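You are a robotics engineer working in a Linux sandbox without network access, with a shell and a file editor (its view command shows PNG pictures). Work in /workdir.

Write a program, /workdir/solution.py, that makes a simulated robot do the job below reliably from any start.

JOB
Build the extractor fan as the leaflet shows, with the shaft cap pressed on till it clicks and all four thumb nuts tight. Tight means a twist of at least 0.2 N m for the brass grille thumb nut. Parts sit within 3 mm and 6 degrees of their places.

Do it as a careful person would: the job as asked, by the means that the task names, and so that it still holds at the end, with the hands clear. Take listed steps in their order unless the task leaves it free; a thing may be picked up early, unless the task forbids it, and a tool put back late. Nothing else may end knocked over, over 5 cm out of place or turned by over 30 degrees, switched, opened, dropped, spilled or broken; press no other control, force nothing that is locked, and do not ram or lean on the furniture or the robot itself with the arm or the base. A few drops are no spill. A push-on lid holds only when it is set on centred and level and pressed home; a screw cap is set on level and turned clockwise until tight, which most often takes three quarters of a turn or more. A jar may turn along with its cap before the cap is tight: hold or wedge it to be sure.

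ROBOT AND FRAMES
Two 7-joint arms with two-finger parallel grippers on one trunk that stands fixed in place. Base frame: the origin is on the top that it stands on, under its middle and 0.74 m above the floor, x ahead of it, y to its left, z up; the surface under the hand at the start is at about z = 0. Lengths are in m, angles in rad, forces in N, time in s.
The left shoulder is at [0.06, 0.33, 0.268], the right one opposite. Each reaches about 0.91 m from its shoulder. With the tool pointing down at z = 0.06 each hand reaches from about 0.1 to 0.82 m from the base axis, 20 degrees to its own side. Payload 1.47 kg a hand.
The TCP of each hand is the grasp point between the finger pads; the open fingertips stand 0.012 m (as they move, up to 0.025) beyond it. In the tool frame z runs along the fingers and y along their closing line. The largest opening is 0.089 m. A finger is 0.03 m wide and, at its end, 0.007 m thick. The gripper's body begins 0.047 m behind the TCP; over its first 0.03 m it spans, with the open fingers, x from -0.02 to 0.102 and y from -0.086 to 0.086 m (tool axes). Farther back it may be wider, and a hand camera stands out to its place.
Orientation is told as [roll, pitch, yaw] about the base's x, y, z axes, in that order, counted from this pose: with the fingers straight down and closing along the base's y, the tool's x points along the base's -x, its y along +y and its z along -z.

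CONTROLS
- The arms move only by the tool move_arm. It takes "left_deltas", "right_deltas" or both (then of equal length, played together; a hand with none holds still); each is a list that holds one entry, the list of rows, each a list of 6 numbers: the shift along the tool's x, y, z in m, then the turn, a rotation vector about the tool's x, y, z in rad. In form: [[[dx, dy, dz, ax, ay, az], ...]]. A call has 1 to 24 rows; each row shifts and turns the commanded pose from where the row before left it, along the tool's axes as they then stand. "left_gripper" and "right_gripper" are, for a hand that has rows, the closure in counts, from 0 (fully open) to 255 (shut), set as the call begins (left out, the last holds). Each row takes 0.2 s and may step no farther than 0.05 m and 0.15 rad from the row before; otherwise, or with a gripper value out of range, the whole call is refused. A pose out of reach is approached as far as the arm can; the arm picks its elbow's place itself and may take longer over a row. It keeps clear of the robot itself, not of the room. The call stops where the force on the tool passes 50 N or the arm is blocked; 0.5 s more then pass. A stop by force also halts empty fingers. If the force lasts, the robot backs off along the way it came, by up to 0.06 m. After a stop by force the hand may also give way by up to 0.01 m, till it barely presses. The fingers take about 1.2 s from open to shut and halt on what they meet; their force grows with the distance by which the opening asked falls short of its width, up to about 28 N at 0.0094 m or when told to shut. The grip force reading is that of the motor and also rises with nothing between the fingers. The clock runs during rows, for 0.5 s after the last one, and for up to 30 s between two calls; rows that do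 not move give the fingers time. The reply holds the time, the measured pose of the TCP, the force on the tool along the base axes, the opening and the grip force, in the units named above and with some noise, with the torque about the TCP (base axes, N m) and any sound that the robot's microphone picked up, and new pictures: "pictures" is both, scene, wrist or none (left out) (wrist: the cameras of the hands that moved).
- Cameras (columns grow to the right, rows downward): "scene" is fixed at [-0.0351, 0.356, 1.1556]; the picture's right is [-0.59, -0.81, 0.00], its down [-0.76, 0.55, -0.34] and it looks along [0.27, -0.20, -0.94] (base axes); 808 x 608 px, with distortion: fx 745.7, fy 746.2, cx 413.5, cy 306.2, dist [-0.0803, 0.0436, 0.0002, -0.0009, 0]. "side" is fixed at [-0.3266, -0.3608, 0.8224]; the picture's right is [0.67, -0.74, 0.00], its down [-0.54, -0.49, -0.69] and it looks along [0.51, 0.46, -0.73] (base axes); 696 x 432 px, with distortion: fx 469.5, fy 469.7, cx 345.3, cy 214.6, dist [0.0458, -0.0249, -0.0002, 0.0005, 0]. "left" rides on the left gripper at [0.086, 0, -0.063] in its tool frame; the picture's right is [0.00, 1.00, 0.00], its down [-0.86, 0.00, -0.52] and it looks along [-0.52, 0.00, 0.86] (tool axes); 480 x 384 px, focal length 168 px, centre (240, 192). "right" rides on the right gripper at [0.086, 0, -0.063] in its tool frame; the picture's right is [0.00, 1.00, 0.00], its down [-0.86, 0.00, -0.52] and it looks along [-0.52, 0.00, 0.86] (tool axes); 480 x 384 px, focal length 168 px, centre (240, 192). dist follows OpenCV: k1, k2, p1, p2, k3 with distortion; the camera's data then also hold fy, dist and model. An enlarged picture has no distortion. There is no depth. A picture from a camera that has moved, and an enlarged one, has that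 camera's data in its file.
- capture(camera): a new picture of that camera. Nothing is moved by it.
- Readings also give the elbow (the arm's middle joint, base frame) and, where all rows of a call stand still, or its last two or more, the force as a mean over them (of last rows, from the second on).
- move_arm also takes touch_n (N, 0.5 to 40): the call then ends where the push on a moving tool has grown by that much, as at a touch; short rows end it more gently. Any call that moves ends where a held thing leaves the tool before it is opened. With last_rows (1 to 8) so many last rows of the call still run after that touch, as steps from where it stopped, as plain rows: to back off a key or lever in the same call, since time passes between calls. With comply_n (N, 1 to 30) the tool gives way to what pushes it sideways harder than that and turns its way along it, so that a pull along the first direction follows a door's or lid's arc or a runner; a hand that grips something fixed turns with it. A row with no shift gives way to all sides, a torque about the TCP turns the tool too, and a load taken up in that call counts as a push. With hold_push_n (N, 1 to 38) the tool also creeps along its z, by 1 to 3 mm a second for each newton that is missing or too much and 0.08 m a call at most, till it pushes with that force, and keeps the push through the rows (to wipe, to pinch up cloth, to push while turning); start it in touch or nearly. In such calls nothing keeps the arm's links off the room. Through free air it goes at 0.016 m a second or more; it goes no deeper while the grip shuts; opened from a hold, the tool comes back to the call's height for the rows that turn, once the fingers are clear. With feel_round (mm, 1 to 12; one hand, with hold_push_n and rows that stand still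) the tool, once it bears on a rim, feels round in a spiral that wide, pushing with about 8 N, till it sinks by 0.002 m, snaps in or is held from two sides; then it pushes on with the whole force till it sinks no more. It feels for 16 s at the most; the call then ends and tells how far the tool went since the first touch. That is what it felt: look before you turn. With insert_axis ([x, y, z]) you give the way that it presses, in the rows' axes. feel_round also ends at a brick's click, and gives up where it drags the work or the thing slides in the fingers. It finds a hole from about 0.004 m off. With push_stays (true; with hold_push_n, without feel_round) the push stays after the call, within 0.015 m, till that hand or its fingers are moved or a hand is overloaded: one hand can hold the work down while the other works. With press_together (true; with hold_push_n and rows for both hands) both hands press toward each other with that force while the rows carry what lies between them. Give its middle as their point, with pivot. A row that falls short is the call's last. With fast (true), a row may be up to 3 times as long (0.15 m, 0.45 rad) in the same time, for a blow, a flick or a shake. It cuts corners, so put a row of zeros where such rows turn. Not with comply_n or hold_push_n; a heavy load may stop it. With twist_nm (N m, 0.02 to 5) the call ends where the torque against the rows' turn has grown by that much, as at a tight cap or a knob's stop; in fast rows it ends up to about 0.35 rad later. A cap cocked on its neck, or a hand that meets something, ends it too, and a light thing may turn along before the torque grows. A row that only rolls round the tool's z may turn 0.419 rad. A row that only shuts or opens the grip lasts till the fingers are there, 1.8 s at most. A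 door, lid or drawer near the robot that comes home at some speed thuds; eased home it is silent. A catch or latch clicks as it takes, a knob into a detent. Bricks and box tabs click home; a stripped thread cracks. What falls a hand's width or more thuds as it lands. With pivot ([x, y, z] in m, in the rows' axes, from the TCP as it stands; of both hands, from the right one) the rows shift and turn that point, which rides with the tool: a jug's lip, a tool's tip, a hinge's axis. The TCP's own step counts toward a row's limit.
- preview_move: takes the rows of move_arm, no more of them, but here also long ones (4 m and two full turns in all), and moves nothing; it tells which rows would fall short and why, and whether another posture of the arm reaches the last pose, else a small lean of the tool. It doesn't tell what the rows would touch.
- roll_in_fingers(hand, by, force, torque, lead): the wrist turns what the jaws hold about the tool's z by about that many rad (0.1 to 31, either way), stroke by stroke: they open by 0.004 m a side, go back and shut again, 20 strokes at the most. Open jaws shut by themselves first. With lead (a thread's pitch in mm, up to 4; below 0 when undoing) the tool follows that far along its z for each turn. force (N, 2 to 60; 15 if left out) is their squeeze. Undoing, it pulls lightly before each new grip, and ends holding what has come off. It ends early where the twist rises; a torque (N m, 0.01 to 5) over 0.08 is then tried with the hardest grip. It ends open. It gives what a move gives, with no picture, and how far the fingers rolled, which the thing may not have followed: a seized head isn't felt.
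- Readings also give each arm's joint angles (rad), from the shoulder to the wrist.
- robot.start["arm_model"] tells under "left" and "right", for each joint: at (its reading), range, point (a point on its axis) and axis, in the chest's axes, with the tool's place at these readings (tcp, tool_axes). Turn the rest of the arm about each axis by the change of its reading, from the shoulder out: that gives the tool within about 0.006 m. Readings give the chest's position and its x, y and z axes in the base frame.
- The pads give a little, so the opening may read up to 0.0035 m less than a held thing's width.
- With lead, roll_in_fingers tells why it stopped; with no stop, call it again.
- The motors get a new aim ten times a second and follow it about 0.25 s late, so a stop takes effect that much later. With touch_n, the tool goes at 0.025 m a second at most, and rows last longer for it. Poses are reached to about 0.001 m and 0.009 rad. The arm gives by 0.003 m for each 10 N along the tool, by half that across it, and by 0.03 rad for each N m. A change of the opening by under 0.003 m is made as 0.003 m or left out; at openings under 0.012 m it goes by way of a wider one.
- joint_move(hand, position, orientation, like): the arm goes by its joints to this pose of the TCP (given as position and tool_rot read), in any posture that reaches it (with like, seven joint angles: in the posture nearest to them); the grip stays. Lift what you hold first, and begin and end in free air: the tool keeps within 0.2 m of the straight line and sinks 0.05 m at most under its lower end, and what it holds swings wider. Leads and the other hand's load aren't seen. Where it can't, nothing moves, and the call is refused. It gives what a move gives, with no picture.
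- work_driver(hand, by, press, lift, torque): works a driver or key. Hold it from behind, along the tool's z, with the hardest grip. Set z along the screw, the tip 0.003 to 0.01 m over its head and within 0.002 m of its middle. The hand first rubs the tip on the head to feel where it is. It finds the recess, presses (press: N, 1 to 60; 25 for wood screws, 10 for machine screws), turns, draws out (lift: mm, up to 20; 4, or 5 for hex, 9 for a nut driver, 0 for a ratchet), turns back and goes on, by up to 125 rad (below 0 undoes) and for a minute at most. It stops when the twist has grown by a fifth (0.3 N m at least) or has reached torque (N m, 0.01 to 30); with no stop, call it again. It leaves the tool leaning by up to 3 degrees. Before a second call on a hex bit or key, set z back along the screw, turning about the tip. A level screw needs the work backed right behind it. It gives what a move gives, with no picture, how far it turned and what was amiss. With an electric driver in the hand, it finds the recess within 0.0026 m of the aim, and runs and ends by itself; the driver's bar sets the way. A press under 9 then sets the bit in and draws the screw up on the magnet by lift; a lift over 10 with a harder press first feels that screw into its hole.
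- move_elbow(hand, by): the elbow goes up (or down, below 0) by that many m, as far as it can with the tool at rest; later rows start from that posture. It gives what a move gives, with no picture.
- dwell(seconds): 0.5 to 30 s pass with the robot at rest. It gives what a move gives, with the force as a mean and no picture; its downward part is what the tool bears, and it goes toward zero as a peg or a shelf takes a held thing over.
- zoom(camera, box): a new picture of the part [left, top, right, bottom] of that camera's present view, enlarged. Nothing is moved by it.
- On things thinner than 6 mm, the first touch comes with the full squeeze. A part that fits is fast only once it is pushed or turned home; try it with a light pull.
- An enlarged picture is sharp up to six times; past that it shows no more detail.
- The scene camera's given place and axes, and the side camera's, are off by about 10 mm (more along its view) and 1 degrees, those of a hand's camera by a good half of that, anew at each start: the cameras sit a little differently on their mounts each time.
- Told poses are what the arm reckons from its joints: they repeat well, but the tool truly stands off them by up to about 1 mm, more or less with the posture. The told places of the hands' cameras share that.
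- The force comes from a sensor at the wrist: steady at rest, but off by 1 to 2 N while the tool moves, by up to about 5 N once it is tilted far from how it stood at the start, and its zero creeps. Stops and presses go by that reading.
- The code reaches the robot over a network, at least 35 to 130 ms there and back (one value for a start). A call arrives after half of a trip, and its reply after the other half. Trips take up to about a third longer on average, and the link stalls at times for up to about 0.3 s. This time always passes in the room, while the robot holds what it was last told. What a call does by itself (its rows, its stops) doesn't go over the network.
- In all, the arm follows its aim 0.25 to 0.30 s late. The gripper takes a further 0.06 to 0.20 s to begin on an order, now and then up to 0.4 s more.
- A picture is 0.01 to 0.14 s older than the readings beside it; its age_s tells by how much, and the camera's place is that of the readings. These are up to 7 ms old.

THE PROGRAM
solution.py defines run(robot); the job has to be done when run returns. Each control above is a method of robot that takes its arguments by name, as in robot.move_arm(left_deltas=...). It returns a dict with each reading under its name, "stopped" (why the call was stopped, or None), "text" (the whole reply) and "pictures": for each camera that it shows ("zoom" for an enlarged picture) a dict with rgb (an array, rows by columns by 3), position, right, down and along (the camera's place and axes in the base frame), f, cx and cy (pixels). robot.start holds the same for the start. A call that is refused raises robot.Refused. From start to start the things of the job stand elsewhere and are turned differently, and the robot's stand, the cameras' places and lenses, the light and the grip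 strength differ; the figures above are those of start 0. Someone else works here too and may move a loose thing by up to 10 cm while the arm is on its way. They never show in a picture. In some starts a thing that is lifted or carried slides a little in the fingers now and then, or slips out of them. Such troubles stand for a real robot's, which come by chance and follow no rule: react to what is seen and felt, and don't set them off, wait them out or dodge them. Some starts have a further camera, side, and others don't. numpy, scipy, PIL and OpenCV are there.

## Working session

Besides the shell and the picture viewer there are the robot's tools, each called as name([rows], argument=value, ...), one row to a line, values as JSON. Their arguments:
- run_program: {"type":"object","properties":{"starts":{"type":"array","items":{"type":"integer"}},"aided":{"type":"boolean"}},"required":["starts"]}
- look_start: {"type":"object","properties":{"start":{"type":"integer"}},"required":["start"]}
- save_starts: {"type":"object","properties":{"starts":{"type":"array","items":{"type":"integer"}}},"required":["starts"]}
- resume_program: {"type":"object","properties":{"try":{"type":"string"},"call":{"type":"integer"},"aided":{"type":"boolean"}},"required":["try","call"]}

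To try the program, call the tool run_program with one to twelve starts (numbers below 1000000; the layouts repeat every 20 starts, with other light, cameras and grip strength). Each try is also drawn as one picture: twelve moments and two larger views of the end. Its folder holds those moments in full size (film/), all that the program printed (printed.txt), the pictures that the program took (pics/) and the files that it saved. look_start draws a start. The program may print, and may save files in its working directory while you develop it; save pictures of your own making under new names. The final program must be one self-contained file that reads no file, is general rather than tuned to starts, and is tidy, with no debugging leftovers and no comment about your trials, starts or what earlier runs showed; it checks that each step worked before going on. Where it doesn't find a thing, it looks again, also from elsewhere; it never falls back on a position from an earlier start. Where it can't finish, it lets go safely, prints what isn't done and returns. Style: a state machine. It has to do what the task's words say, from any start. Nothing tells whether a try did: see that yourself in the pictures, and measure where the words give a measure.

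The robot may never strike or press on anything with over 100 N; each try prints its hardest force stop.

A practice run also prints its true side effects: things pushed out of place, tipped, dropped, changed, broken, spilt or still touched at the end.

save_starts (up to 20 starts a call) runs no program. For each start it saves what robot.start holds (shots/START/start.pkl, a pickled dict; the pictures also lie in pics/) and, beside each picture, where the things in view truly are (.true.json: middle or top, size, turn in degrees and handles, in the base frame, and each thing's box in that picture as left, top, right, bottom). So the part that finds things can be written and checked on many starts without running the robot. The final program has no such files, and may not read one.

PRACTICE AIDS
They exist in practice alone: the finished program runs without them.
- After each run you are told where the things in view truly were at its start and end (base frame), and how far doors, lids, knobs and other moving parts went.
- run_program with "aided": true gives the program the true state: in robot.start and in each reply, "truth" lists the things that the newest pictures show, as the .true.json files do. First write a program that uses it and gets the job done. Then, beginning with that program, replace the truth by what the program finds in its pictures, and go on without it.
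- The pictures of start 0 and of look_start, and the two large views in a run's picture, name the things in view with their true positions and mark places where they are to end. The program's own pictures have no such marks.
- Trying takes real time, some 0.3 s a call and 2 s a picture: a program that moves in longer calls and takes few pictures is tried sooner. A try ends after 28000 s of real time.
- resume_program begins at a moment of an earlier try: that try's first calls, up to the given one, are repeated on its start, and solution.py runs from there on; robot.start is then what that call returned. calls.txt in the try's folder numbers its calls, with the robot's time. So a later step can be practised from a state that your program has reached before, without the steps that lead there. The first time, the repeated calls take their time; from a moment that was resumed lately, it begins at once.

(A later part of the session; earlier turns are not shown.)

```bash
cd /workdir; for f in lib.py data.py fake.py hook.py survey.py mk.sh pr.sh; do echo "### $f"; cat dev/$f; done; cat /tmp/t8.py
```

```text
### lib.py
import glob,sys,os,pickle,json,time
_src=''.join(open(f).read()+'\n\n' for f in sorted(glob.glob('/workdir/src/*.py')))
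open('/tmp/_all.py','w').write(_src)
exec(compile(_src,'/tmp/_all.py','exec'))
from PIL import Image
sys.path.insert(0,'/workdir/dev')
from mont import mont
np.set_printoptions(precision=4,suppress=True,linewidth=200)
def draw(v,things,scale=2,text='',gamma=0.7,spacing=5):
    im=cv2.resize(v.rgb,None,fx=scale,fy=scale,interpolation=cv2.INTER_CUBIC)
    im=np.clip(255*(im/255.)**gamma,0,255).astype('u1')
    for t in things:
        for u in v.project(v.outline(t,spacing)[0]):
            cv2.circle(im,tuple(np.round(((u+0.5)*scale-0.5)*8).astype(int).tolist()),10,(255,0,255),-1,cv2.LINE_AA,3)
    if text: cv2.putText(im,text,(5,16*scale),0,0.5*scale,(0,255,255),scale)
    return im
def dimfit(make,x0,steps,reaches=(12,8,6,4,3,2,2,1.5,1.5),free=None,verbose=True):
    """make(x)-> list of (view,thing). reach in px."""
    from scipy.spatial import cKDTree
    x=np.array(x0,float); free=list(range(len(x))) if free is None else free
    for reach in reaches:
        obs=[]
        for v,t in make(x):
            P,T=v.outline(t)
            if len(P)<4: obs.append(None); continue
            px=v.pixel(t.middle); n,off,w=v.find_edges(P,T,reach*px)
            obs.append((P,n,off/px,w,t.pose.into(P),T@t.pose.R,px,v.camera))
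        def res(x):
            out=[]
            for (v,t),o in zip(make(x),obs):
                if o is None: continue
                al=t.shape.edges(t.pose.into(v.camera.p),o[6])
                _,i=cKDTree(np.hstack([al[:,:3],al[:,3:]*0.02])).query(np.hstack([o[4],o[5]*0.02]))
                a=al[i]; P=a[:,:3]+a[:,3:]*((o[4]-a[:,:3])*a[:,3:]).sum(1,keepdims=True)
                P=o[7].out(v.camera.into(t.pose.out(P)))
                out.append(((P-o[0])*o[1]).sum(1)/o[6])
            return np.concatenate(out)
        E=np.eye(len(x))
        J=np.stack([(res(x+E[k]*steps[k])-res(x-E[k]*steps[k]))/(2*steps[k]) for k in free],1)
        off=np.concatenate([o[2] for o in obs if o]); w=np.concatenate([o[3] for o in obs if o]); d=np.zeros(len(free))
        for it in range(6):
            r=off-J@d; W=w/(1+(r/(reach/3))**2)**(1 if it else 0.3)
            A=J.T@(J*W[:,None])+np.diag(1/(np.array(steps)[free]*20)**2); d=np.linalg.solve(A,J.T@(W*off))
        x[free]+=d
    if verbose: print('rms',np.sqrt((W*r*r).sum()/W.sum()).round(2),'inl',(w*(abs(r)<1)).mean().round(2),len(r))
    return x
def start(s): return pickle.load(open(f'/workdir/shots/{s}/start.pkl','rb'))
def truth(s): return json.load(open(f'/workdir/shots/{s}/pics/000_scene.true.json'))['things']
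def frame_xy(s):
    T=[]
    for c in ('scene','side','left','right'):
        f=f'/workdir/shots/{s}/pics/000_{c}.true.json'
        if os.path.exists(f): T+=json.load(open(f))['things']
    sl=np.unique(np.array([t['centre'] for t in T if 'sleeve' in t['name']]),axis=0)
    return np.r_[(sl.min(0)+sl.max(0))[:2]/2+[0.055,0],0]
class _U(pickle.Unpickler):
    def persistent_load(s,p):
        G=globals()
        if p[0]=='g': return G[p[1]]
        if p[0]=='s': return G[p[1]].shape
        if p[0]=='n': return G[p[1]](*p[2])
        if p[0]=='v':
            v=View.__new__(View); v.__dict__.update(p[2]); v.rgb=cv2.imdecode(p[1],1); v.tone=cv2.GaussianBlur((v.rgb*v.gains).astype('f4'),(0,0),0.8); return v
        o=G[p[1]].__new__(G[p[1]]); o.__dict__.update(p[2]); return o
def records(pattern,name=None):
    for p in sorted(glob.glob(f'/workdir/runs/{pattern}/rec.pkl')):
        f=open(p,'rb')
        while True:
            try: r=_U(f).load()
            except (EOFError,pickle.UnpicklingError): break
            if name is None or r[0]==name: yield (p.split('/')[-2],*r)
### data.py
class _R: pass
def load_run(path):
    D=pickle.load(open(path+'/log.pkl','rb')); r=_R(); r.start=D['start']; c=Cell(r); c.bench.lay_out(upright(*D['frame']))
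    for a,m in zip(c.arms,D['mounts']): a.mount=Pose(*m)
    D['cell']=c
    g=np.stack(np.meshgrid(np.arange(2,480,4),np.arange(2,384,4)),-1).reshape(-1,2).astype(float)
    for e in D['log']:
        if e['tag']=='frame':
            v=set_view(D,e); P=v.on_level(g,0.009); mat=v.shows(P)&(MAT.distance(c.bench.origin.into(P)-Z*0.015)<-0.004)
            m=np.median(sample(v.tone,g[None,mat])[0],0); c.arms[e['hand']=='right'].gains=m.mean()/m
    return D
def set_view(D,e):
    c=D['cell']
    for a,(p,R,q,o) in zip(c.arms,e['arms']): a.tool,a.posture,a.opening=Pose(p,R),q,o
    arm=c.arms[e['hand']=='right']
    return View(e['pic'],arm.mount,c.covers(looking=arm),arm.gains)
KIND={'red draft flap':FLAP,'fan motor':MOTOR,'yellow impeller':IMPELLER,'white fan grille':GRILLE,'rubber grommet':GROMMET,'cream spacer sleeve':SLEEVE,'green shaft cap':CAP,'brass grille thumb nut':NUT}
def true_thing(t):
    k=KIND[t['name']]; return k.at(upright((t['centre'][0],t['centre'][1],t['foot_top_z'][0]),np.radians(t['yaw']+90)))
RUNS=sorted(glob.glob('/workdir/runs/01[34]_start*'),key=lambda p:p[-2:])
def all_parts():
    for p in RUNS:
        D=load_run(p)
        for e in D['log']:
            if e['tag']=='part': yield int(p[-2:]),D,e
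### fake.py
class FakeRobot:
    """kinematic stand-in for testing the planner"""
    class Refused(Exception): pass
    def __init__(s,n):
        s.start=start(n); s.state=dict(s.start); s.state['stopped']=None; s.moves=[]
    def joint_move(s,hand,position,orientation,like):
        s.state.update({hand+'_position':position,hand+'_tool_rot':orientation,hand+'_joint angles':like}); s.moves.append((hand,np.round(position,2))); return s.state
### hook.py
# ---- dev hook: records calls of chosen functions for offline replay, and logs to a file
import pickle, time, sys, io, traceback
np.set_printoptions(precision=4,suppress=True,linewidth=200)
_G=globals(); _T0=time.time(); _LOG=open('log.txt','w'); _REC=open('rec.pkl','wb')
def L(*a): print(f'{time.time()-_T0:5.0f}',*a,file=_LOG,flush=True)
class _P(pickle.Pickler):
    def persistent_id(s,o):
        if isinstance(o,(Shape,Kind)):
            for k,v in _G.items():
                if v is o: return ('g',k)
                if isinstance(v,Kind) and v.shape is o: return ('s',k)
        if isinstance(o,View):
            d={k:v for k,v in o.__dict__.items() if k not in('rgb','tone')}
            d['gains']=(cv2.GaussianBlur(o.rgb.astype('f4'),(0,0),0.8).sum((0,1))/o.tone.sum((0,1)))**-1
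            return ('v',cv2.imencode('.jpg',o.rgb,[cv2.IMWRITE_JPEG_QUALITY,97,cv2.IMWRITE_JPEG_SAMPLING_FACTOR,cv2.IMWRITE_JPEG_SAMPLING_FACTOR_444])[1],d)
        if isinstance(o,tuple) and hasattr(o,'_fields'): return ('n',type(o).__name__,tuple(o))
        if isinstance(o,(Shape,Thing,Pose,Cylinder,Box,Dome,Mouth,Balls)):
            return ('o',type(o).__name__,{k:v for k,v in o.__dict__.items() if not(k=='points' and isinstance(o,Thing))})
def rec(*o): _P(_REC).dump(o); _REC.flush()
def short(o):
    if isinstance(o,Thing): return f'{o.kind.name if o.kind else "thing"}{o.pose.p.round(4)} t{o.pose.tilt:.2f} y{o.pose.yaw:.2f}'
    if isinstance(o,Fit): return f'{short(o.thing)} s{o.score:.2f}'
    if isinstance(o,Kind): return o.name
    if isinstance(o,Arm): return o.hand
    if isinstance(o,Pose): return f'P{o.p.round(4)}'
    if isinstance(o,View): return 'v'
    if isinstance(o,(list,tuple)) and len(o)<5: return '('+', '.join(map(short,o))+')'
    if isinstance(o,(float,np.floating)): return f'{o:.4f}'
    return str(o)[:60].replace('\n',' ')
def spy(owner,name,keep=False):
    f=_G[name] if owner is None else getattr(owner,name)
    def g(*a,**k):
        r=f(*a,**k); b=a if owner is None or owner is Arm else a[1:]
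        L(' ',name,*map(short,b),'->',short(r))
        if keep: rec(name,b,r)
        return r
    _G.__setitem__(name,g) if owner is None else setattr(owner,name,g)
### survey.py
spy(None,'recognise',True)
def run(robot):
    t0=time.time(); c=Scout(robot); b=c.bench; LOG=[]; n=[0,0]
    ex=c.examine
    def examine(arm,kind,seed,levels):
        r=ex(arm,kind,seed,levels); n[0]+=1
        L(f'examine {kind.name} {seed.round(3)} -> {r and r.middle.round(3)}'); return r
    c.examine=examine
    sc=c.scan
    def scan(arm,astray=None):
        n[1]+=1; L(f'scan {arm.hand} {arm.tool.p.round(2)} {time.time()-t0:.0f}'); return sc(arm,astray)
    c.scan=scan
    c.locate_frame()
    for arm in c.arms: c.calibrate(arm)
    t1=time.time()
    ok=c.search(lambda: all(len(b.lying(k))==k.count for k in LEAFLET_ORDER), b.frame.p)
    T={}
    for cam in ('scene','left','right'):
        for t in robot.capture(camera=cam).get('truth',[]): T[tuple(t['centre'])]=t
    for t in robot.start['truth']: T.setdefault(tuple(t['centre']),t)
    rec('truth',list(T.values()),b.loose)
    C=np.array(list(T)); errs=[]
    for th in b.loose:
        i=norm(C-th.middle,axis=1).argmin(); t=list(T.values())[i]; e=norm(C[i]-th.middle)
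        if e>0.004 or abs(np.degrees(th.pose.tilt)-t['tilt'])>5: errs.append((th.kind.name,th.middle.round(3).tolist(),round(np.degrees(th.pose.tilt)),float(round(e,3))))
    print(ok,len(b.loose),'scans',n[1],'examined',n[0],f'{t1-t0:.0f} {time.time()-t1:.0f}',errs)
### mk.sh
#!/bin/bash
cd /workdir; python3 - "$@" <<'P'
import glob,sys
fs=sorted(glob.glob('src/*.py'))+sys.argv[1:]
s='\n\n'.join(open(f).read() for f in fs)
compile(s,'solution.py','exec'); open('solution.py','w').write(s)
P
### pr.sh
#!/bin/bash
grep -v '^   like' /workdir/runs/$(printf %03d $1)_*/printed.txt | grep -v '^jm' | sed -e 's/the force on the tool changed by as much as was asked.*got/TOUCH/' | cut -c1-${2:-230}
exec(open('/workdir/dev/lib.py').read()); exec(open('/workdir/dev/data.py').read())
from collections import defaultdict
TR={r[0]:r[2] for r in records('016*','truth')}
tt=defaultdict(list); S=defaultdict(list); ims=[]; miss=defaultdict(int)
for run,_,(v,k,seed),f in records('016*','recognise'):
    T=[t for t in TR[run] if KIND[t['name']] is k]
    if k.name in('sleeve','grommet') and f is None and not [t for t in T if norm(v.project(vec(*t['centre']))-v.project(seed))*v.pixel(seed)<k.shape.radius*1.2] and np.random.rand()<0.7: continue
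    t0=time.time(); f=recognise(v,k,seed); tt[k.name].append(time.time()-t0)
    if f is None:
        near=[t for t in T if norm(v.project(vec(*t['centre']))-v.project(seed))*v.pixel(seed)<k.shape.radius*1.2]
        miss[k.name,bool(near)]+=1
        if near: ims.append(draw(v,[],1,f'{run[-2:]} miss {k.name}'))
        continue
    d=[norm(f.thing.middle-t['centre']) for t in T]; t=T[int(np.argmin(d))]
    tl=np.degrees(f.thing.pose.tilt); tl=min(tl,180-tl) if k.either_end else tl
    good=min(d)<0.012; cs=Patch.of_part(v,f.thing.middle,k).colour_share(f.thing)
    if k is NUT and min(d)>0.05: continue
    S[k.name,good].append((f.score,cs,v.share_shown(f.thing)))
    if good and abs(tl-t['tilt'])>20: ims.append(draw(v,[f.thing],1,f'{run[-2:]} {f.score:.2f} {tl:.0f}/{t["tilt"]} sh{v.share_shown(f.thing):.2f}'))
    if not good and f.score>0.76: ims.append(draw(v,[f.thing],1,f'{run[-2:]} false {f.score:.2f} {cs:.2f}'))
for k,a in sorted(S.items()): a=np.array(a); print(k,len(a),'score',np.percentile(a[:,0],[0,10,50,90,100]).round(2),'col',np.percentile(a[:,1],[0,10,50,90,100]).round(2))
print(dict(miss),len(ims)); mont(ims[:30],6,320)
print({k:round(np.mean(v),2) for k,v in tt.items()})
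```

```bash
cd /workdir; ls shots/0 shots/0/pics; cat shots/9/pics/000_scene.true.json | head -c 5000; ls runs/016*; ls runs/016_start49/*| head -50
```

```text
shots/0:
pics
start.pkl

shots/0/pics:
000_left.json
000_left.png
000_left.true.json
000_right.json
000_right.png
000_right.true.json
000_scene.json
000_scene.png
000_scene.true.json
000_side.json
000_side.png
000_side.true.json
{"time_s": 0.0, "things": [{"name": "red draft flap", "centre": [0.377, 0.33, 0.02], "size": [0.098, 0.098, 0.021], "yaw": -176.0, "tilt": 0, "foot_top_z": [0.009, 0.03], "box": [223, 177, 281, 232]}, {"name": "fan motor", "centre": [0.391, 0.47, 0.047], "size": [0.133, 0.133, 0.075], "yaw": 97.0, "tilt": 0, "foot_top_z": [0.009, 0.084], "box": [130, 140, 227, 212]}, {"name": "yellow impeller", "centre": [0.41, -0.04, 0.022], "size": [0.094, 0.096, 0.026], "yaw": -90.0, "tilt": 0, "foot_top_z": [0.009, 0.035], "box": [438, 231, 497, 288]}, {"name": "white fan grille", "centre": [0.415, -0.229, 0.019], "size": [0.15, 0.15, 0.02], "yaw": 123.0, "tilt": 0, "foot_top_z": [0.009, 0.029], "box": [522, 245, 637, 352]}, {"name": "rubber grommet", "centre": [0.464, 0.172, 0.015], "size": [0.016, 0.016, 0.012], "yaw": 177.0, "tilt": 0, "foot_top_z": [0.009, 0.021], "box": [353, 183, 363, 195]}, {"name": "cream spacer sleeve", "centre": [0.26, 0.34, 0.045], "size": [0.013, 0.013, 0.072], "yaw": -90.0, "tilt": 0, "foot_top_z": [0.009, 0.081], "box": [201, 247, 222, 269]}, {"name": "rubber grommet", "centre": [0.227, 0.26, 0.015], "size": [0.016, 0.016, 0.012], "yaw": 18.0, "tilt": 0, "foot_top_z": [0.009, 0.021], "box": [247, 293, 259, 305]}, {"name": "cream spacer sleeve", "centre": [0.19, 0.34, 0.045], "size": [0.013, 0.013, 0.072], "yaw": -90.0, "tilt": 0, "foot_top_z": [0.009, 0.081], "box": [182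, 288, 203, 308]}, {"name": "rubber grommet", "centre": [0.435, 0.057, 0.015], "size": [0.016, 0.016, 0.012], "yaw": 100.0, "tilt": 0, "foot_top_z": [0.009, 0.021], "box": [412, 221, 422, 233]}, {"name": "cream spacer sleeve", "centre": [0.26, -0.12, 0.045], "size": [0.013, 0.013, 0.072], "yaw": -90.0, "tilt": 0, "foot_top_z": [0.009, 0.081], "box": [479, 350, 492, 367]}, {"name": "rubber grommet", "centre": [0.1, -0.069, 0.006], "size": [0.016, 0.016, 0.012], "yaw": 27.0, "tilt": 0, "foot_top_z": [0.0, 0.012], "box": [412, 443, 423, 454]}, {"name": "cream spacer sleeve", "centre": [0.19, -0.12, 0.045], "size": [0.013, 0.013, 0.072], "yaw": -90.0, "tilt": 0, "foot_top_z": [0.009, 0.081], "box": [464, 394, 476, 409]}, {"name": "green shaft cap", "centre": [0.244, -0.37, 0.008], "size": [0.018, 0.018, 0.015], "yaw": 173.0, "tilt": 0, "foot_top_z": [0.0, 0.015], "box": [624, 422, 639, 435]}, {"name": "brass grille thumb nut", "centre": [0.199, 0.468, 0.016], "size": [0.026, 0.026, 0.014], "yaw": 107.0, "tilt": 0, "foot_top_z": [0.009, 0.023], "box": [121, 262, 139, 279]}, {"name": "brass grille thumb nut", "centre": [0.254, 0.435, 0.016], "size": [0.026, 0.026, 0.014], "yaw": 87.0, "tilt": 0, "foot_top_z": [0.009, 0.023], "box": [154, 239, 171, 256]}, {"name": "brass grille thumb nut", "centre": [0.249, -0.289, 0.012], "size": [0.026, 0.026, 0.014], "yaw": 22.0, "tilt": 55, "foot_top_z": [-0.004, 0.028], "box": [578, 398, 591, 416]}]}runs/016_start44:
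calls.txt
film
film.png
log.txt
pics
printed.txt
rec.pkl
solution.py

runs/016_start48:
calls.txt
film
film.png
log.txt
pics
printed.txt
rec.pkl
solution.py

runs/016_start49:
calls.txt
film
film.png
log.txt
pics
printed.txt
rec.pkl
solution.py

runs/016_start51:
calls.txt
film
film.png
log.txt
pics
printed.txt
rec.pkl
solution.py
runs/016_start49/calls.txt
runs/016_start49/film.png
runs/016_start49/log.txt
runs/016_start49/printed.txt
runs/016_start49/rec.pkl
runs/016_start49/solution.py

runs/016_start49/film:
00_0s.png
01_11s.png
02_22s.png
03_39s.png
04_59s.png
05_69s.png
06_83s.png
07_102s.png
08_121s.png
09_147s.png
10_165s.png
11_166s.png

runs/016_start49/pics:
000_left.json
000_left.png
000_right.json
000_right.png
000_scene.json
000_scene.png
000_side.json
000_side.png
002_zoom.json
002_zoom.png
004_zoom.json
004_zoom.png
007_zoom.json
007_zoom.png
010_zoom.json
010_zoom.png
012_zoom.json
012_zoom.png
015_zoom.json
015_zoom.png
016_zoom.json
016_zoom.png
021_zoom.json
021_zoom.png
024_zoom.json
024_zoom.png
026_zoom.json
026_zoom.png
```

View /workdir/start0/pics/000_scene.png

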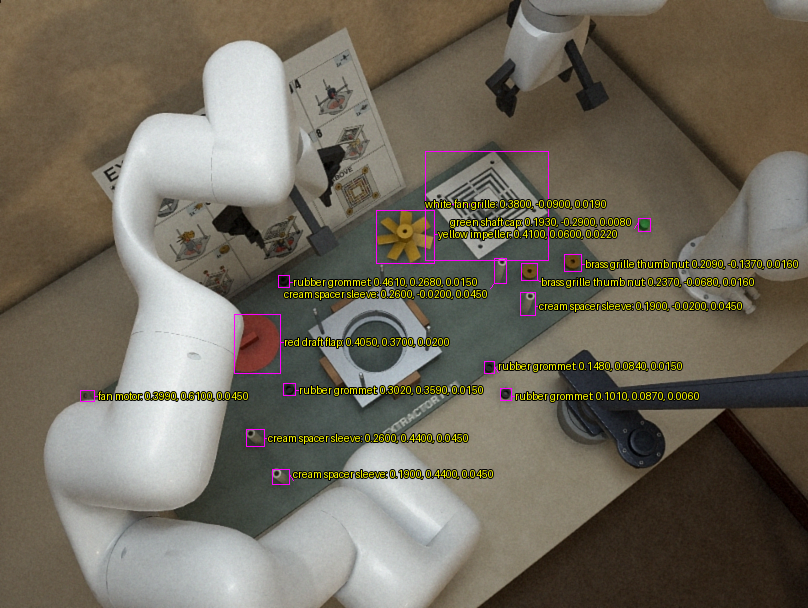

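```bash
cd /workdir; cat dev/exp_base.py dev/e3.py dev/e6.py dev/e8.py; cat dev/mont.py
```

```text
import numpy as np, time, pickle
from scipy.spatial.transform import Rotation as Rot
R0=np.diag([-1.,1,-1])
def rot(rpy): return Rot.from_euler('xyz',rpy).as_matrix()@R0
def rpy(R): return Rot.from_matrix(R@R0.T).as_euler('xyz')
def down(yaw,pitch=0): return Rot.from_euler('z',yaw).as_matrix()@Rot.from_euler('y',pitch).as_matrix()@R0
def rod(a,t):
    K=np.array([[0,-a[2],a[1]],[a[2],0,-a[0]],[-a[1],a[0],0]])
    return np.eye(3)+np.sin(t)*K+(1-np.cos(t))*K@K
def fl(x): return [float(v) for v in x]
class Arm:
    def __init__(s,robot,h):
        start=robot.start; s.r=robot; s.h=h; s.last=start
        m=start['arm_model'][h]; c=np.array(start['chest position']); C=np.array(start['chest axes']).T
        s.q0=np.array(m['at']); s.lim=np.array(m['range'])
        s.P=np.array(m['point'])@C.T+c; s.A=np.array(m['axis'])@C.T; s.A/=np.linalg.norm(s.A,axis=1)[:,None]
        s.tcp=C@np.array(m['tcp'])+c; s.T=C@np.array(m['tool_axes']).T
        s.sg=-1 if h=='left' else 1
    def fk(s,q):
        R=np.eye(3); t=np.zeros(3); P=[];A=[]
        for i in range(7):
            P.append(R@s.P[i]+t); A.append(R@s.A[i])
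            Q=rod(s.A[i],q[i]-s.q0[i]); t=t+R@(s.P[i]-Q@s.P[i]); R=R@Q
        return R@s.tcp+t,R@s.T,np.array(P),np.array(A)
    def ik(s,p1,R1,q3=0):
        p1=np.array(p1); d=p1-0.25*R1[:,2]-s.P[0]; az=np.arctan2(d[1],d[0])*s.sg
        q=np.array([az-q3,0,q3,1.2,0,1.2,0.])
        pp,R,_,_=s.fk(q); x=R.T@R1[:,0]; q[6]=s.sg*np.arctan2(x[1],x[0])
        for i in range(60):
            p,R,P,A=s.fk(q); J=np.vstack([np.cross(A,p-P).T,A.T]); J[:,2]=0
            e=np.r_[p1-p,Rot.from_matrix(R1@R.T).as_rotvec()]
            dq=J.T@np.linalg.solve(J@J.T+1e-4*np.eye(6),e); q+=dq/max(1,abs(dq).max()/0.3)
        q[6]=(q[6]+np.pi)%(2*np.pi)-np.pi
        return q,np.linalg.norm(e)
    @property
    def p(s): return np.array(s.last[s.h+'_position'])
    @property
    def R(s): return rot(s.last[s.h+'_tool_rot'])
    def show(s,tag=''):
        L=s.last;h=s.h
        extra=[l for l in L['text'].split('\n') if not l.startswith(('left_','right_','chest','time','left joints','right joints'))]
        print(tag,'t',L['time'],h[0],L[h+'_position'],L[h+'_tool_rot'],'F',L[h+'_wrist_force'],'T',L[h+'_torque'],'w',L[h+'_width'],L[h+'_gripper_force'],extra)
    def jm(s,p,R,q3=0):
        q,e=s.ik(p,R,q3); t=time.time()
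        try:
            s.last=s.r.joint_move(hand=s.h,position=fl(p),orientation=fl(rpy(R)),like=fl(q))
            s.show('jm'); print('   like',q.round(2),round(e,4),'got',s.last[s.h+'_joint angles'],'real',round(time.time()-t,2))
        except s.r.Refused as ex: print('REFUSED',ex,q.round(2),e)
    def rows(s,rows,grip=None,**k):
        if grip is not None: k[s.h+'_gripper']=grip
        s.last=s.r.move_arm(**{s.h+'_deltas':[[fl(r) for r in rows]]},**k); return s.last
    def go(s,p,R=None,step=0.045,tag='go',still=0,**k):
        p0,Ra=s.p,s.R; p=np.array(p); R=Ra if R is None else R
        rv=Rot.from_matrix(Ra.T@R).as_rotvec()
        n=int(max(1,np.ceil(np.linalg.norm(p-p0)/step),np.ceil(np.linalg.norm(rv)/0.14)))
        rows=[[*((Ra@Rot.from_rotvec(rv*i/n).as_matrix()).T@(p-p0)/n),*(rv/n)] for i in range(n)]+[[0]*6]*still
        for i in range(0,len(rows),24):
            s.rows(rows[i:i+24],**k)
            if s.last['stopped']: break
        if tag: s.show(tag)
        return s.last
    def grip(s,c,n=1):
        s.rows([[0]*6]*n,grip=c); s.show('grip %d'%c)
    def zoom_at(s,X,half,pic=None):
        R=s.R; c=s.p+R@[0.086,0,-0.063]; ax=np.array([R@[0,1,0],R@[-0.8565,0,-0.5162],R@[-0.5162,0,0.8565]])
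        v=ax@(np.array(X)-c); u=np.array([240,192])+167.9*v[:2]/v[2]; w=max(40,167.9*half/v[2]*1.25); h=w*0.8
        u=np.clip(u,[w,h],[480-w,384-h])
        return s.r.zoom(camera=s.h,box=[int(u[0]-w),int(u[1]-h),int(u[0]+w),int(u[1]+h)])['pictures']['zoom']
def cnt(w): return int(round(255*(1-w/0.0888)))
def run(robot):
    L=Arm(robot,'left'); Rr=Arm(robot,'right')
    H=np.array([0.33,-0.04,0.0]); log=[]
    def tr(name=''):
        T=robot.capture(camera='scene')['truth']
        if name: print('   TRUTH',[(t['centre'],t['yaw'],t['tilt'],t['foot_top_z']) for t in T if name in t['name']])
        return T
    def snap(A,tag,half=0.02,dz=0.02):
        log.append((tag,A.h,A.p,A.R,A.last[A.h+'_width'],A.zoom_at(A.p+A.R[:,2]*dz,half)))
    def pick(A,xy,z,yaw,w,tag,half=0.02):
        p=np.array([xy[0],xy[1],z])
        A.jm([p[0],p[1],0.22],down(yaw)); A.rows([[0]*6],grip=cnt(w+0.016))
        A.go(p+[0,0,0.03],down(yaw),tag=None); A.go(p,down(yaw),touch_n=5,tag='down'); A.grip(255)
        snap(A,tag+' gripped',half)
        A.go([p[0],p[1],0.24],tag='lift'); snap(A,tag+' lifted',half)
    def put(A,xy,z0,z1,yaw,w,tag,half=0.02,touch=6,release=True):
        p=np.array([xy[0],xy[1],z0])
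        A.jm([p[0],p[1],0.24],down(yaw)); A.go(p+[0,0,0.012],down(yaw),tag='above'); snap(A,tag+' above',half)
        A.rows([[0,0,(A.p[2]-z1)/4,0,0,0]]*4,touch_n=touch); A.show('PUT '+tag); snap(A,tag+' in',half)
        if release:
            A.grip(cnt(w+0.012)); A.go([p[0],p[1],0.24],tag='up')
    S=[H+[a*0.058,b*0.058,0] for a,b in((-1,1),(1,1),(1,-1),(-1,-1))]
    # fingertip height on the plate and the mat
    L.jm([0.33,0.1,0.2],down(1.57)); L.grip(200); L.go([0.33,0.1,0.045],down(1.57)); L.go([0.33,0.1,0.02],touch_n=3,step=0.002,tag='mat'); L.go([0.33,0.1,0.2])
    L.jm([0.33,0.022,0.2],down(0)); L.grip(255); L.go([0.33,0.022,0.08],down(0)); L.go([0.33,0.022,0.055],touch_n=3,step=0.002,tag='plate'); L.go([0.33,0.022,0.22])
    pick(L,[0.455,0.12],0.009+0.006+0.025,1.57,0.012,'flap',0.06)
    put(L,H,0.085,0.03,1.57,0.012,'flap',0.06); tr('flap')
    for xy,z,yaw,s in(([0.515,-0.021],0.009,0,1),([0.137,0.129],0,3.6,0)):
        pick(L,xy,z+0.027,yaw,0.016,'grommet'); put(L,S[s],0.15+0.027,0.10,1.57,0.016,'grommet'); tr('grommet')
    L.jm([0.35,0.3,0.25],down(2.5))
    for xy,z,yaw,s in(([0.348,-0.165],0.009,-1.57,2),([0.213,-0.211],0.009,-2.4,3)):
        pick(Rr,xy,z+0.027,yaw,0.016,'grommet'); put(Rr,S[s],0.15+0.027,0.108,-1.57,0.016,'grommet'); tr('grommet')
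    Rr.jm([0.35,-0.33,0.25],down(-2.5))
    pick(L,[0.512,0.323],0.009+0.019+0.0235,np.radians(27+90),0.044,'motor',0.1)
    put(L,H,0.15+0.0235+0.008,0.07,1.57,0.044,'motor',0.1); tr('motor')
    L.jm([0.35,0.3,0.25],down(2.5))
    pickle.dump(log,open('log.pkl','wb'))
def run(robot):
    x=X(robot); L,Rr,H=x.L,x.R,x.H
    x.tr('motor')
    z=0.051
    x.pick(Rr,[0.46,-0.19],z,-1.57,0.026,'imp',0.02); x.tr('imp')
    Rr.jm(H+[0.0005,0.0003,0.24],down(-1.57)); Rr.go(H+[0.0005,0.0003,0.165],down(-1.57)); x.tr('imp')
    for i in range(9):
        Rr.rows([[0,0,0.001,0,0,0],[0]*6,[0]*6]); Rr.show('press')
    x.tr('imp'); x.tr('motor'); x.snap(Rr,'in',0.02)
    Rr.grip(cnt(0.04)); x.tr('imp'); x.snap(Rr,'let go',0.02)
    Rr.go(H+[0.001,0.001,0.18],down(-1.57)); Rr.grip(cnt(0.011)); x.snap(Rr,'let go',0.02,0.04)
    Rr.go(H+[0.001,0.001,0.15],down(-1.57),touch_n=2,step=0.003,tag='touch')
    for i in range(24):
        Rr.rows([[0,0,0.002,0,0,0],[0]*6,[0]*6]); Rr.show('press')
        if Rr.last['right_wrist_force'][2]>36: break
    x.tr('imp'); x.tr('motor')
    Rr.go(H+[0,0,0.19],down(-1.57)); x.snap(Rr,'imp on',0.03,0.07); x.tr('imp')
    x.save()
def run(robot):
    x=X(robot); L,Rr,H,S=x.L,x.R,x.H,x.S
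    q=lambda: Rr.last['right_joint angles']
    def spin(a,grip,dz=0.,step=0.419,**k):
        n=int(np.ceil(abs(a)/step)); t=time.time()
        Rr.rows([[0]*6]+[[0,0,dz/n,0,0,a/n]]*n,grip=grip,**k); Rr.show('spin %.2f'%a); print('   q',q(),'real',round(time.time()-t,1))
    Rr.grip(cnt(0.05))
    Rr.jm([0.28,-0.27,0.12],down(-2.9)); x.log.append(('peg','right',Rr.p,Rr.R,0,Rr.zoom_at([0.31,-0.27,0.015],0.02)))
    x.pick(Rr,[0.272,-0.214],0.009+0.002+0.025,-2.5,0.016,'grommet',c=cnt(0.0150))
    Rr.jm(S[3]+[0.0005,0.001,0.24],down(-1.57)); Rr.go(S[3]+[0.0005,0.001,0.19],down(-1.57)); x.snap(Rr,'gr above',0.025,0.03)
    Rr.go(S[3]+[0.0005,0.001,0.178],down(-1.57))
    for i in range(6):
        Rr.rows([[0,0,0.002,0,0,0],[0]*6,[0]*6]); Rr.show('gr')
    x.snap(Rr,'gr on',0.025,0.02); x.tr('grommet')
    Rr.go(S[3]+[0,0,0.24]); x.tr('grommet')
    Rr.jm([0.28,-0.2,0.22],down(-2.5)); Rr.go([0.28,-0.2,0.038]); Rr.grip(cnt(0.03)); Rr.go([0.28,-0.2,0.2])
    x.pick(Rr,[0.337,-0.265],0.009+0.005+0.025,-3.14,0.026,'nut')
    Rr.jm(S[2]+[0.0005,0.001,0.24],down(-1.57)); Rr.go(S[2]+[0.0005,0.001,0.19],down(-1.57)); x.snap(Rr,'nut above',0.025,0.03); Rr.go(S[2]+[0.0005,0.001,0.16],touch_n=3,step=0.005,tag='nut'); x.tr('nut')
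    x.save()
    if Rr.last['right_width']<0.02: return
    print(q())
    spin(-(q()[6]+2.6)/0.9,cnt(0.036))
    for i in range(6):
        spin(5.7,255,dz=5.7/6.283*0.001,twist_nm=0.1); x.tr('nut')
        spin(-5.7,cnt(0.034))
    spin(4.0,255,dz=4.0/6.283*0.001,twist_nm=0.1,step=0.25); x.tr('nut')
    for i in range(20):
        spin(0.08,255)
    x.tr('nut')
import sys,glob
from PIL import Image, ImageDraw
def mont(files,cols=4,w=480,out='/workdir/v/a.png'):
    ims=[Image.open(f).convert('RGB') if isinstance(f,str) else Image.fromarray(f) for f in files]
    h=int(w*ims[0].height/ims[0].width); rows=(len(ims)+cols-1)//cols
    M=Image.new('RGB',(cols*w,rows*h))
    for i,im in enumerate(ims):
        im=im.resize((w,h),Image.BICUBIC)
        if isinstance(files[i],str): ImageDraw.Draw(im).text((3,3),files[i].split('/')[-1][:-4],fill=(255,0,255))
        M.paste(im,((i%cols)*w,(i//cols)*h))
    M.save(out)
if __name__=='__main__':
    run=glob.glob(f'/workdir/runs/{int(sys.argv[1]):03d}_*')[0]
    fs=sorted(f for f in glob.glob(run+'/pics/*.png') if not f.split('/')[-1].startswith('000'))
    fs=eval('fs[%s]'%sys.argv[2]) if ':' in sys.argv[2] else [fs[int(i)] for i in sys.argv[2].split(',')]
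    mont(fs,int(sys.argv[3]) if len(sys.argv)>3 else 4,int(sys.argv[4]) if len(sys.argv)>4 else 480)
```

```bash
cd /workdir; ls runs/012*/pics | head -30; grep -n "spin\|TRUTH" runs/012*/printed.txt | cut -c1-250 | head -70
```

```text
325_scene.json
325_scene.png
328_zoom.json
328_zoom.png
335_zoom.json
335_zoom.png
338_zoom.json
338_zoom.png
347_zoom.json
347_zoom.png
348_scene.json
348_scene.png
350_scene.json
350_scene.png
361_zoom.json
361_zoom.png
364_zoom.json
364_zoom.png
366_scene.json
366_scene.png
369_scene.json
369_scene.png
372_scene.json
372_scene.png
375_scene.json
375_scene.png
378_scene.json
378_scene.png
381_scene.json
381_scene.png
19:   TRUTH [([0.273, 0.02, 0.051], 72.0, 0, [0.045, 0.057]), ([0.388, -0.097, 0.051], -142.0, 0, [0.045, 0.057]), ([0.272, -0.097, 0.145], 27.0, 5, [0.138, 0.152])]
21:   TRUTH [([0.273, 0.02, 0.051], 72.0, 0, [0.045, 0.057]), ([0.388, -0.097, 0.051], -142.0, 0, [0.045, 0.057]), ([0.272, -0.097, 0.214], 19.0, 3, [0.207, 0.22])]
36:   TRUTH [([0.181, 0.309, 0.007], 122.0, 0, [0.0, 0.014]), ([0.229, 0.315, 0.016], 81.0, 0, [0.009, 0.023]), ([0.389, -0.098, 0.151], -67.0, 0, [0.144, 0.158]), ([0.141, -0.399, 0.007], -2.0, 0, [0.0, 0.014])]
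38:spin -1.83 t 448.4 r [0.3881, -0.0977, 0.1736] [-0.002, 0.0, 0.261] F [0.4, 0.5, -0.1] T [-0.07, 0.06, -0.01] w 0.036 0.0 []
40:spin 5.70 t 453.4 r [0.3883, -0.0978, 0.1729] [-0.002, 0.003, 0.838] F [0.2, -2.1, 3.3] T [-0.11, 0.08, 0.01] w 0.0251 27.8 []
42:   TRUTH [([0.181, 0.309, 0.007], 122.0, 0, [0.0, 0.014]), ([0.229, 0.315, 0.016], 81.0, 0, [0.009, 0.023]), ([0.389, -0.098, 0.15], -34.0, 0, [0.143, 0.157]), ([0.141, -0.399, 0.007], -2.0, 0, [0.0, 0.014])]
43:spin -5.70 t 457.9 r [0.3886, -0.0974, 0.1717] [0.004, -0.002, 0.265] F [0.1, 0.2, -0.3] T [-0.04, 0.03, 0.0] w 0.0343 0.0 []
45:spin 5.70 t 462.2 r [0.3888, -0.0975, 0.1711] [0.0, -0.002, 0.838] F [0.8, 0.3, -0.2] T [-0.06, 0.08, 0.01] w 0.0257 27.9 []
47:   TRUTH [([0.181, 0.309, 0.007], 122.0, 0, [0.0, 0.014]), ([0.229, 0.315, 0.016], 81.0, 0, [0.009, 0.023]), ([0.389, -0.098, 0.149], 0.0, 0, [0.142, 0.156]), ([0.141, -0.399, 0.007], -2.0, 0, [0.0, 0.014])]
48:spin -5.70 t 466.5 r [0.3885, -0.0974, 0.1706] [0.0, -0.002, 0.258] F [0.1, 0.3, -0.4] T [-0.06, 0.02, -0.01] w 0.0343 0.0 []
50:spin 5.70 t 471.0 r [0.3888, -0.0976, 0.1698] [0.0, -0.002, 0.84] F [-0.1, 0.0, 1.9] T [-0.1, 0.1, -0.01] w 0.0244 28.2 []
52:   TRUTH [([0.181, 0.309, 0.007], 122.0, 0, [0.0, 0.014]), ([0.229, 0.315, 0.016], 81.0, 0, [0.009, 0.023]), ([0.389, -0.097, 0.148], 32.0, 0, [0.141, 0.155]), ([0.141, -0.399, 0.007], -2.0, 0, [0.0, 0.014])]
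53:spin -5.70 t 475.3 r [0.3887, -0.0973, 0.1692] [0.0, -0.002, 0.264] F [0.2, 0.6, -0.2] T [-0.09, 0.03, -0.02] w 0.0343 0.1 []
55:spin 5.70 t 480.8 r [0.3887, -0.0977, 0.1682] [0.0, 0.002, 0.843] F [0.1, 0.4, 0.1] T [-0.05, 0.04, -0.03] w 0.0238 27.9 []
57:   TRUTH [([0.181, 0.309, 0.007], 122.0, 0, [0.0, 0.014]), ([0.229, 0.315, 0.016], 81.0, 0, [0.009, 0.023]), ([0.389, -0.097, 0.147], 70.0, 0, [0.14, 0.154]), ([0.141, -0.399, 0.007], -2.0, 0, [0.0, 0.014])]
58:spin -5.70 t 485.0 r [0.3885, -0.0975, 0.1678] [0.002, -0.005, 0.262] F [0.3, 1.0, -0.2] T [-0.14, 0.04, -0.02] w 0.034 0.2 []
60:spin 5.70 t 490.1 r [0.3886, -0.0978, 0.167] [0.0, 0.002, 0.838] F [0.3, 0.1, 0.2] T [-0.05, 0.04, 0.0] w 0.0251 27.9 []
62:   TRUTH [([0.181, 0.309, 0.007], 122.0, 0, [0.0, 0.014]), ([0.229, 0.315, 0.016], 81.0, 0, [0.009, 0.023]), ([0.389, -0.097, 0.146], 103.0, 0, [0.139, 0.153]), ([0.141, -0.399, 0.007], -2.0, 0, [0.0, 0.014])]
63:spin -5.70 t 494.4 r [0.3885, -0.0975, 0.1667] [0.004, 0.002, 0.258] F [0.1, 0.6, -0.5] T [-0.08, 0.02, -0.02] w 0.034 0.1 []
65:spin 5.70 t 499.7 r [0.3889, -0.0977, 0.1657] [0.0, 0.003, 0.838] F [-0.9, 0.3, 2.9] T [-0.15, 0.02, 0.01] w 0.0257 27.9 []
67:   TRUTH [([0.181, 0.309, 0.007], 122.0, 0, [0.0, 0.014]), ([0.229, 0.315, 0.016], 81.0, 0, [0.009, 0.023]), ([0.389, -0.097, 0.145], 137.0, 0, [0.138, 0.152]), ([0.141, -0.399, 0.007], -2.0, 0, [0.0, 0.014])]
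68:spin -5.70 t 504.1 r [0.3888, -0.0971, 0.1651] [0.001, 0.0, 0.262] F [0.2, 0.5, -0.3] T [-0.08, 0.04, -0.01] w 0.0343 0.2 []
70:spin 4.00 t 509.3 r [0.3892, -0.0974, 0.1646] [0.0, 0.0, -3.009] F [0.1, 0.5, -0.2] T [-0.08, 0.05, -0.04] w 0.0248 27.1 ['stopped in row 15 (right hand): the torque grew by the amount asked; the commanded pose is now the measured one']
72:   TRUTH [([0.181, 0.309, 0.007], 122.0, 0, [0.0, 0.014]), ([0.229, 0.315, 0.016], 81.0, 0, [0.009, 0.023]), ([0.389, -0.097, 0.145], -53.0, 0, [0.138, 0.152]), ([0.141, -0.399, 0.007], -2.0, 0, [0.0, 0.014])]
73:spin 0.08 t 510.6 r [0.3892, -0.0974, 0.1646] [0.0, 0.0, -3.084] F [0.4, 1.0, -0.3] T [-0.04, 0.06, 0.12] w 0.0248 27.8 []
75:spin 0.08 t 511.7 r [0.3892, -0.0974, 0.1646] [0.0, 0.0, 3.117] F [0.4, 0.4, -0.6] T [-0.1, 0.0, 0.17] w 0.0248 27.8 []
77:spin 0.08 t 512.8 r [0.3891, -0.0978, 0.1647] [0.002, 0.0, 3.04] F [0.3, 0.5, -0.4] T [-0.06, 0.01, 0.14] w 0.0248 28.2 []
79:spin 0.08 t 513.9 r [0.3891, -0.0978, 0.1647] [0.002, 0.0, 2.964] F [0.4, 0.1, -0.3] T [-0.07, 0.04, 0.24] w 0.0248 27.6 []
81:spin 0.08 t 515.0 r [0.389, -0.0979, 0.1647] [0.002, 0.0, 2.887] F [0.0, -0.1, 0.0] T [-0.11, 0.04, 0.29] w 0.0248 27.9 []
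83:spin 0.08 t 516.1 r [0.389, -0.0979, 0.1647] [0.002, 0.0, 2.805] F [0.2, 0.1, -0.5] T [-0.09, -0.02, 0.34] w 0.0248 28.0 []
85:spin 0.08 t 517.2 r [0.3889, -0.0979, 0.1645] [0.002, 0.0, 2.725] F [-0.1, 0.1, -0.2] T [-0.07, -0.02, 0.32] w 0.0248 28.1 []
87:spin 0.08 t 519.1 r [0.3889, -0.0978, 0.1644] [0.005, 0.0, 2.644] F [-1.6, -1.1, -0.3] T [-0.11, 0.05, 0.21] w 0.0251 27.7 []
89:spin 0.08 t 520.3 r [0.3888, -0.0977, 0.1646] [0.01, -0.003, 2.567] F [-2.3, -0.1, -0.4] T [-0.15, 0.12, 0.26] w 0.0251 27.4 []
91:spin 0.08 t 521.4 r [0.3892, -0.0976, 0.1647] [0.005, 0.003, 2.485] F [-2.2, 0.7, -0.3] T [-0.1, 0.09, 0.21] w 0.0257 28.3 []
93:spin 0.08 t 522.5 r [0.3899, -0.0971, 0.1648] [0.005, 0.006, 2.4] F [-0.7, -0.9, -0.4] T [-0.18, -0.02, 0.13] w 0.0251 27.2 []
95:spin 0.08 t 523.6 r [0.3891, -0.0975, 0.1643] [0.0, 0.0, 2.316] F [0.0, -0.1, -0.4] T [-0.07, 0.05, 0.08] w 0.0251 27.8 []
97:spin 0.08 t 524.7 r [0.389, -0.0964, 0.1652] [0.002, 0.0, 2.238] F [-0.1, -0.1, -0.3] T [-0.12, 0.02, 0.02] w 0.0248 27.7 []
99:spin 0.08 t 525.8 r [0.3889, -0.0969, 0.1643] [0.002, -0.002, 2.155] F [-0.2, 0.8, -0.4] T [-0.11, 0.05, -0.04] w 0.0241 28.0 []
101:spin 0.08 t 527.0 r [0.3889, -0.0972, 0.1645] [0.005, -0.002, 2.089] F [-2.1, -0.2, -0.6] T [-0.15, 0.08, 0.24] w 0.0238 27.8 []
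103:spin 0.08 t 528.1 r [0.3889, -0.0974, 0.1645] [0.007, 0.004, 2.012] F [-2.9, -2.3, -0.4] T [-0.16, 0.1, 0.36] w 0.0238 27.3 []
105:spin 0.08 t 529.2 r [0.3886, -0.0979, 0.1644] [0.007, 0.005, 1.934] F [-2.7, -2.2, -0.6] T [-0.19, 0.08, 0.49] w 0.0241 28.0 []
107:spin 0.08 t 530.5 r [0.3889, -0.0978, 0.1645] [0.005, 0.003, 1.852] F [-3.6, -2.8, -0.1] T [-0.07, 0.06, 0.42] w 0.0241 27.8 []
109:spin 0.08 t 531.6 r [0.3887, -0.0969, 0.1646] [0.005, 0.0, 1.766] F [-3.5, -1.2, -0.3] T [-0.18, 0.11, 0.36] w 0.0248 28.1 []
111:spin 0.08 t 532.7 r [0.3887, -0.0981, 0.1645] [0.007, 0.003, 1.688] F [-2.5, -0.8, -0.6] T [-0.13, 0.04, 0.31] w 0.0251 27.9 []
113:   TRUTH [([0.181, 0.309, 0.007], 122.0, 0, [0.0, 0.014]), ([0.229, 0.315, 0.016], 81.0, 0, [0.009, 0.023]), ([0.388, -0.097, 0.146], -93.0, 1, [0.139, 0.153]), ([0.141, -0.399, 0.007], -2.0, 0, [0.0, 0.014])]
```

```bash
cd /workdir; ls src; python3 dev/mont.py 12 0:6 3 400
```

```text
00_head.py
10_geometry.py
20_parts.py
30_vision.py
35_find.py
40_arm.py
45_cell.py
47_scout.py
```

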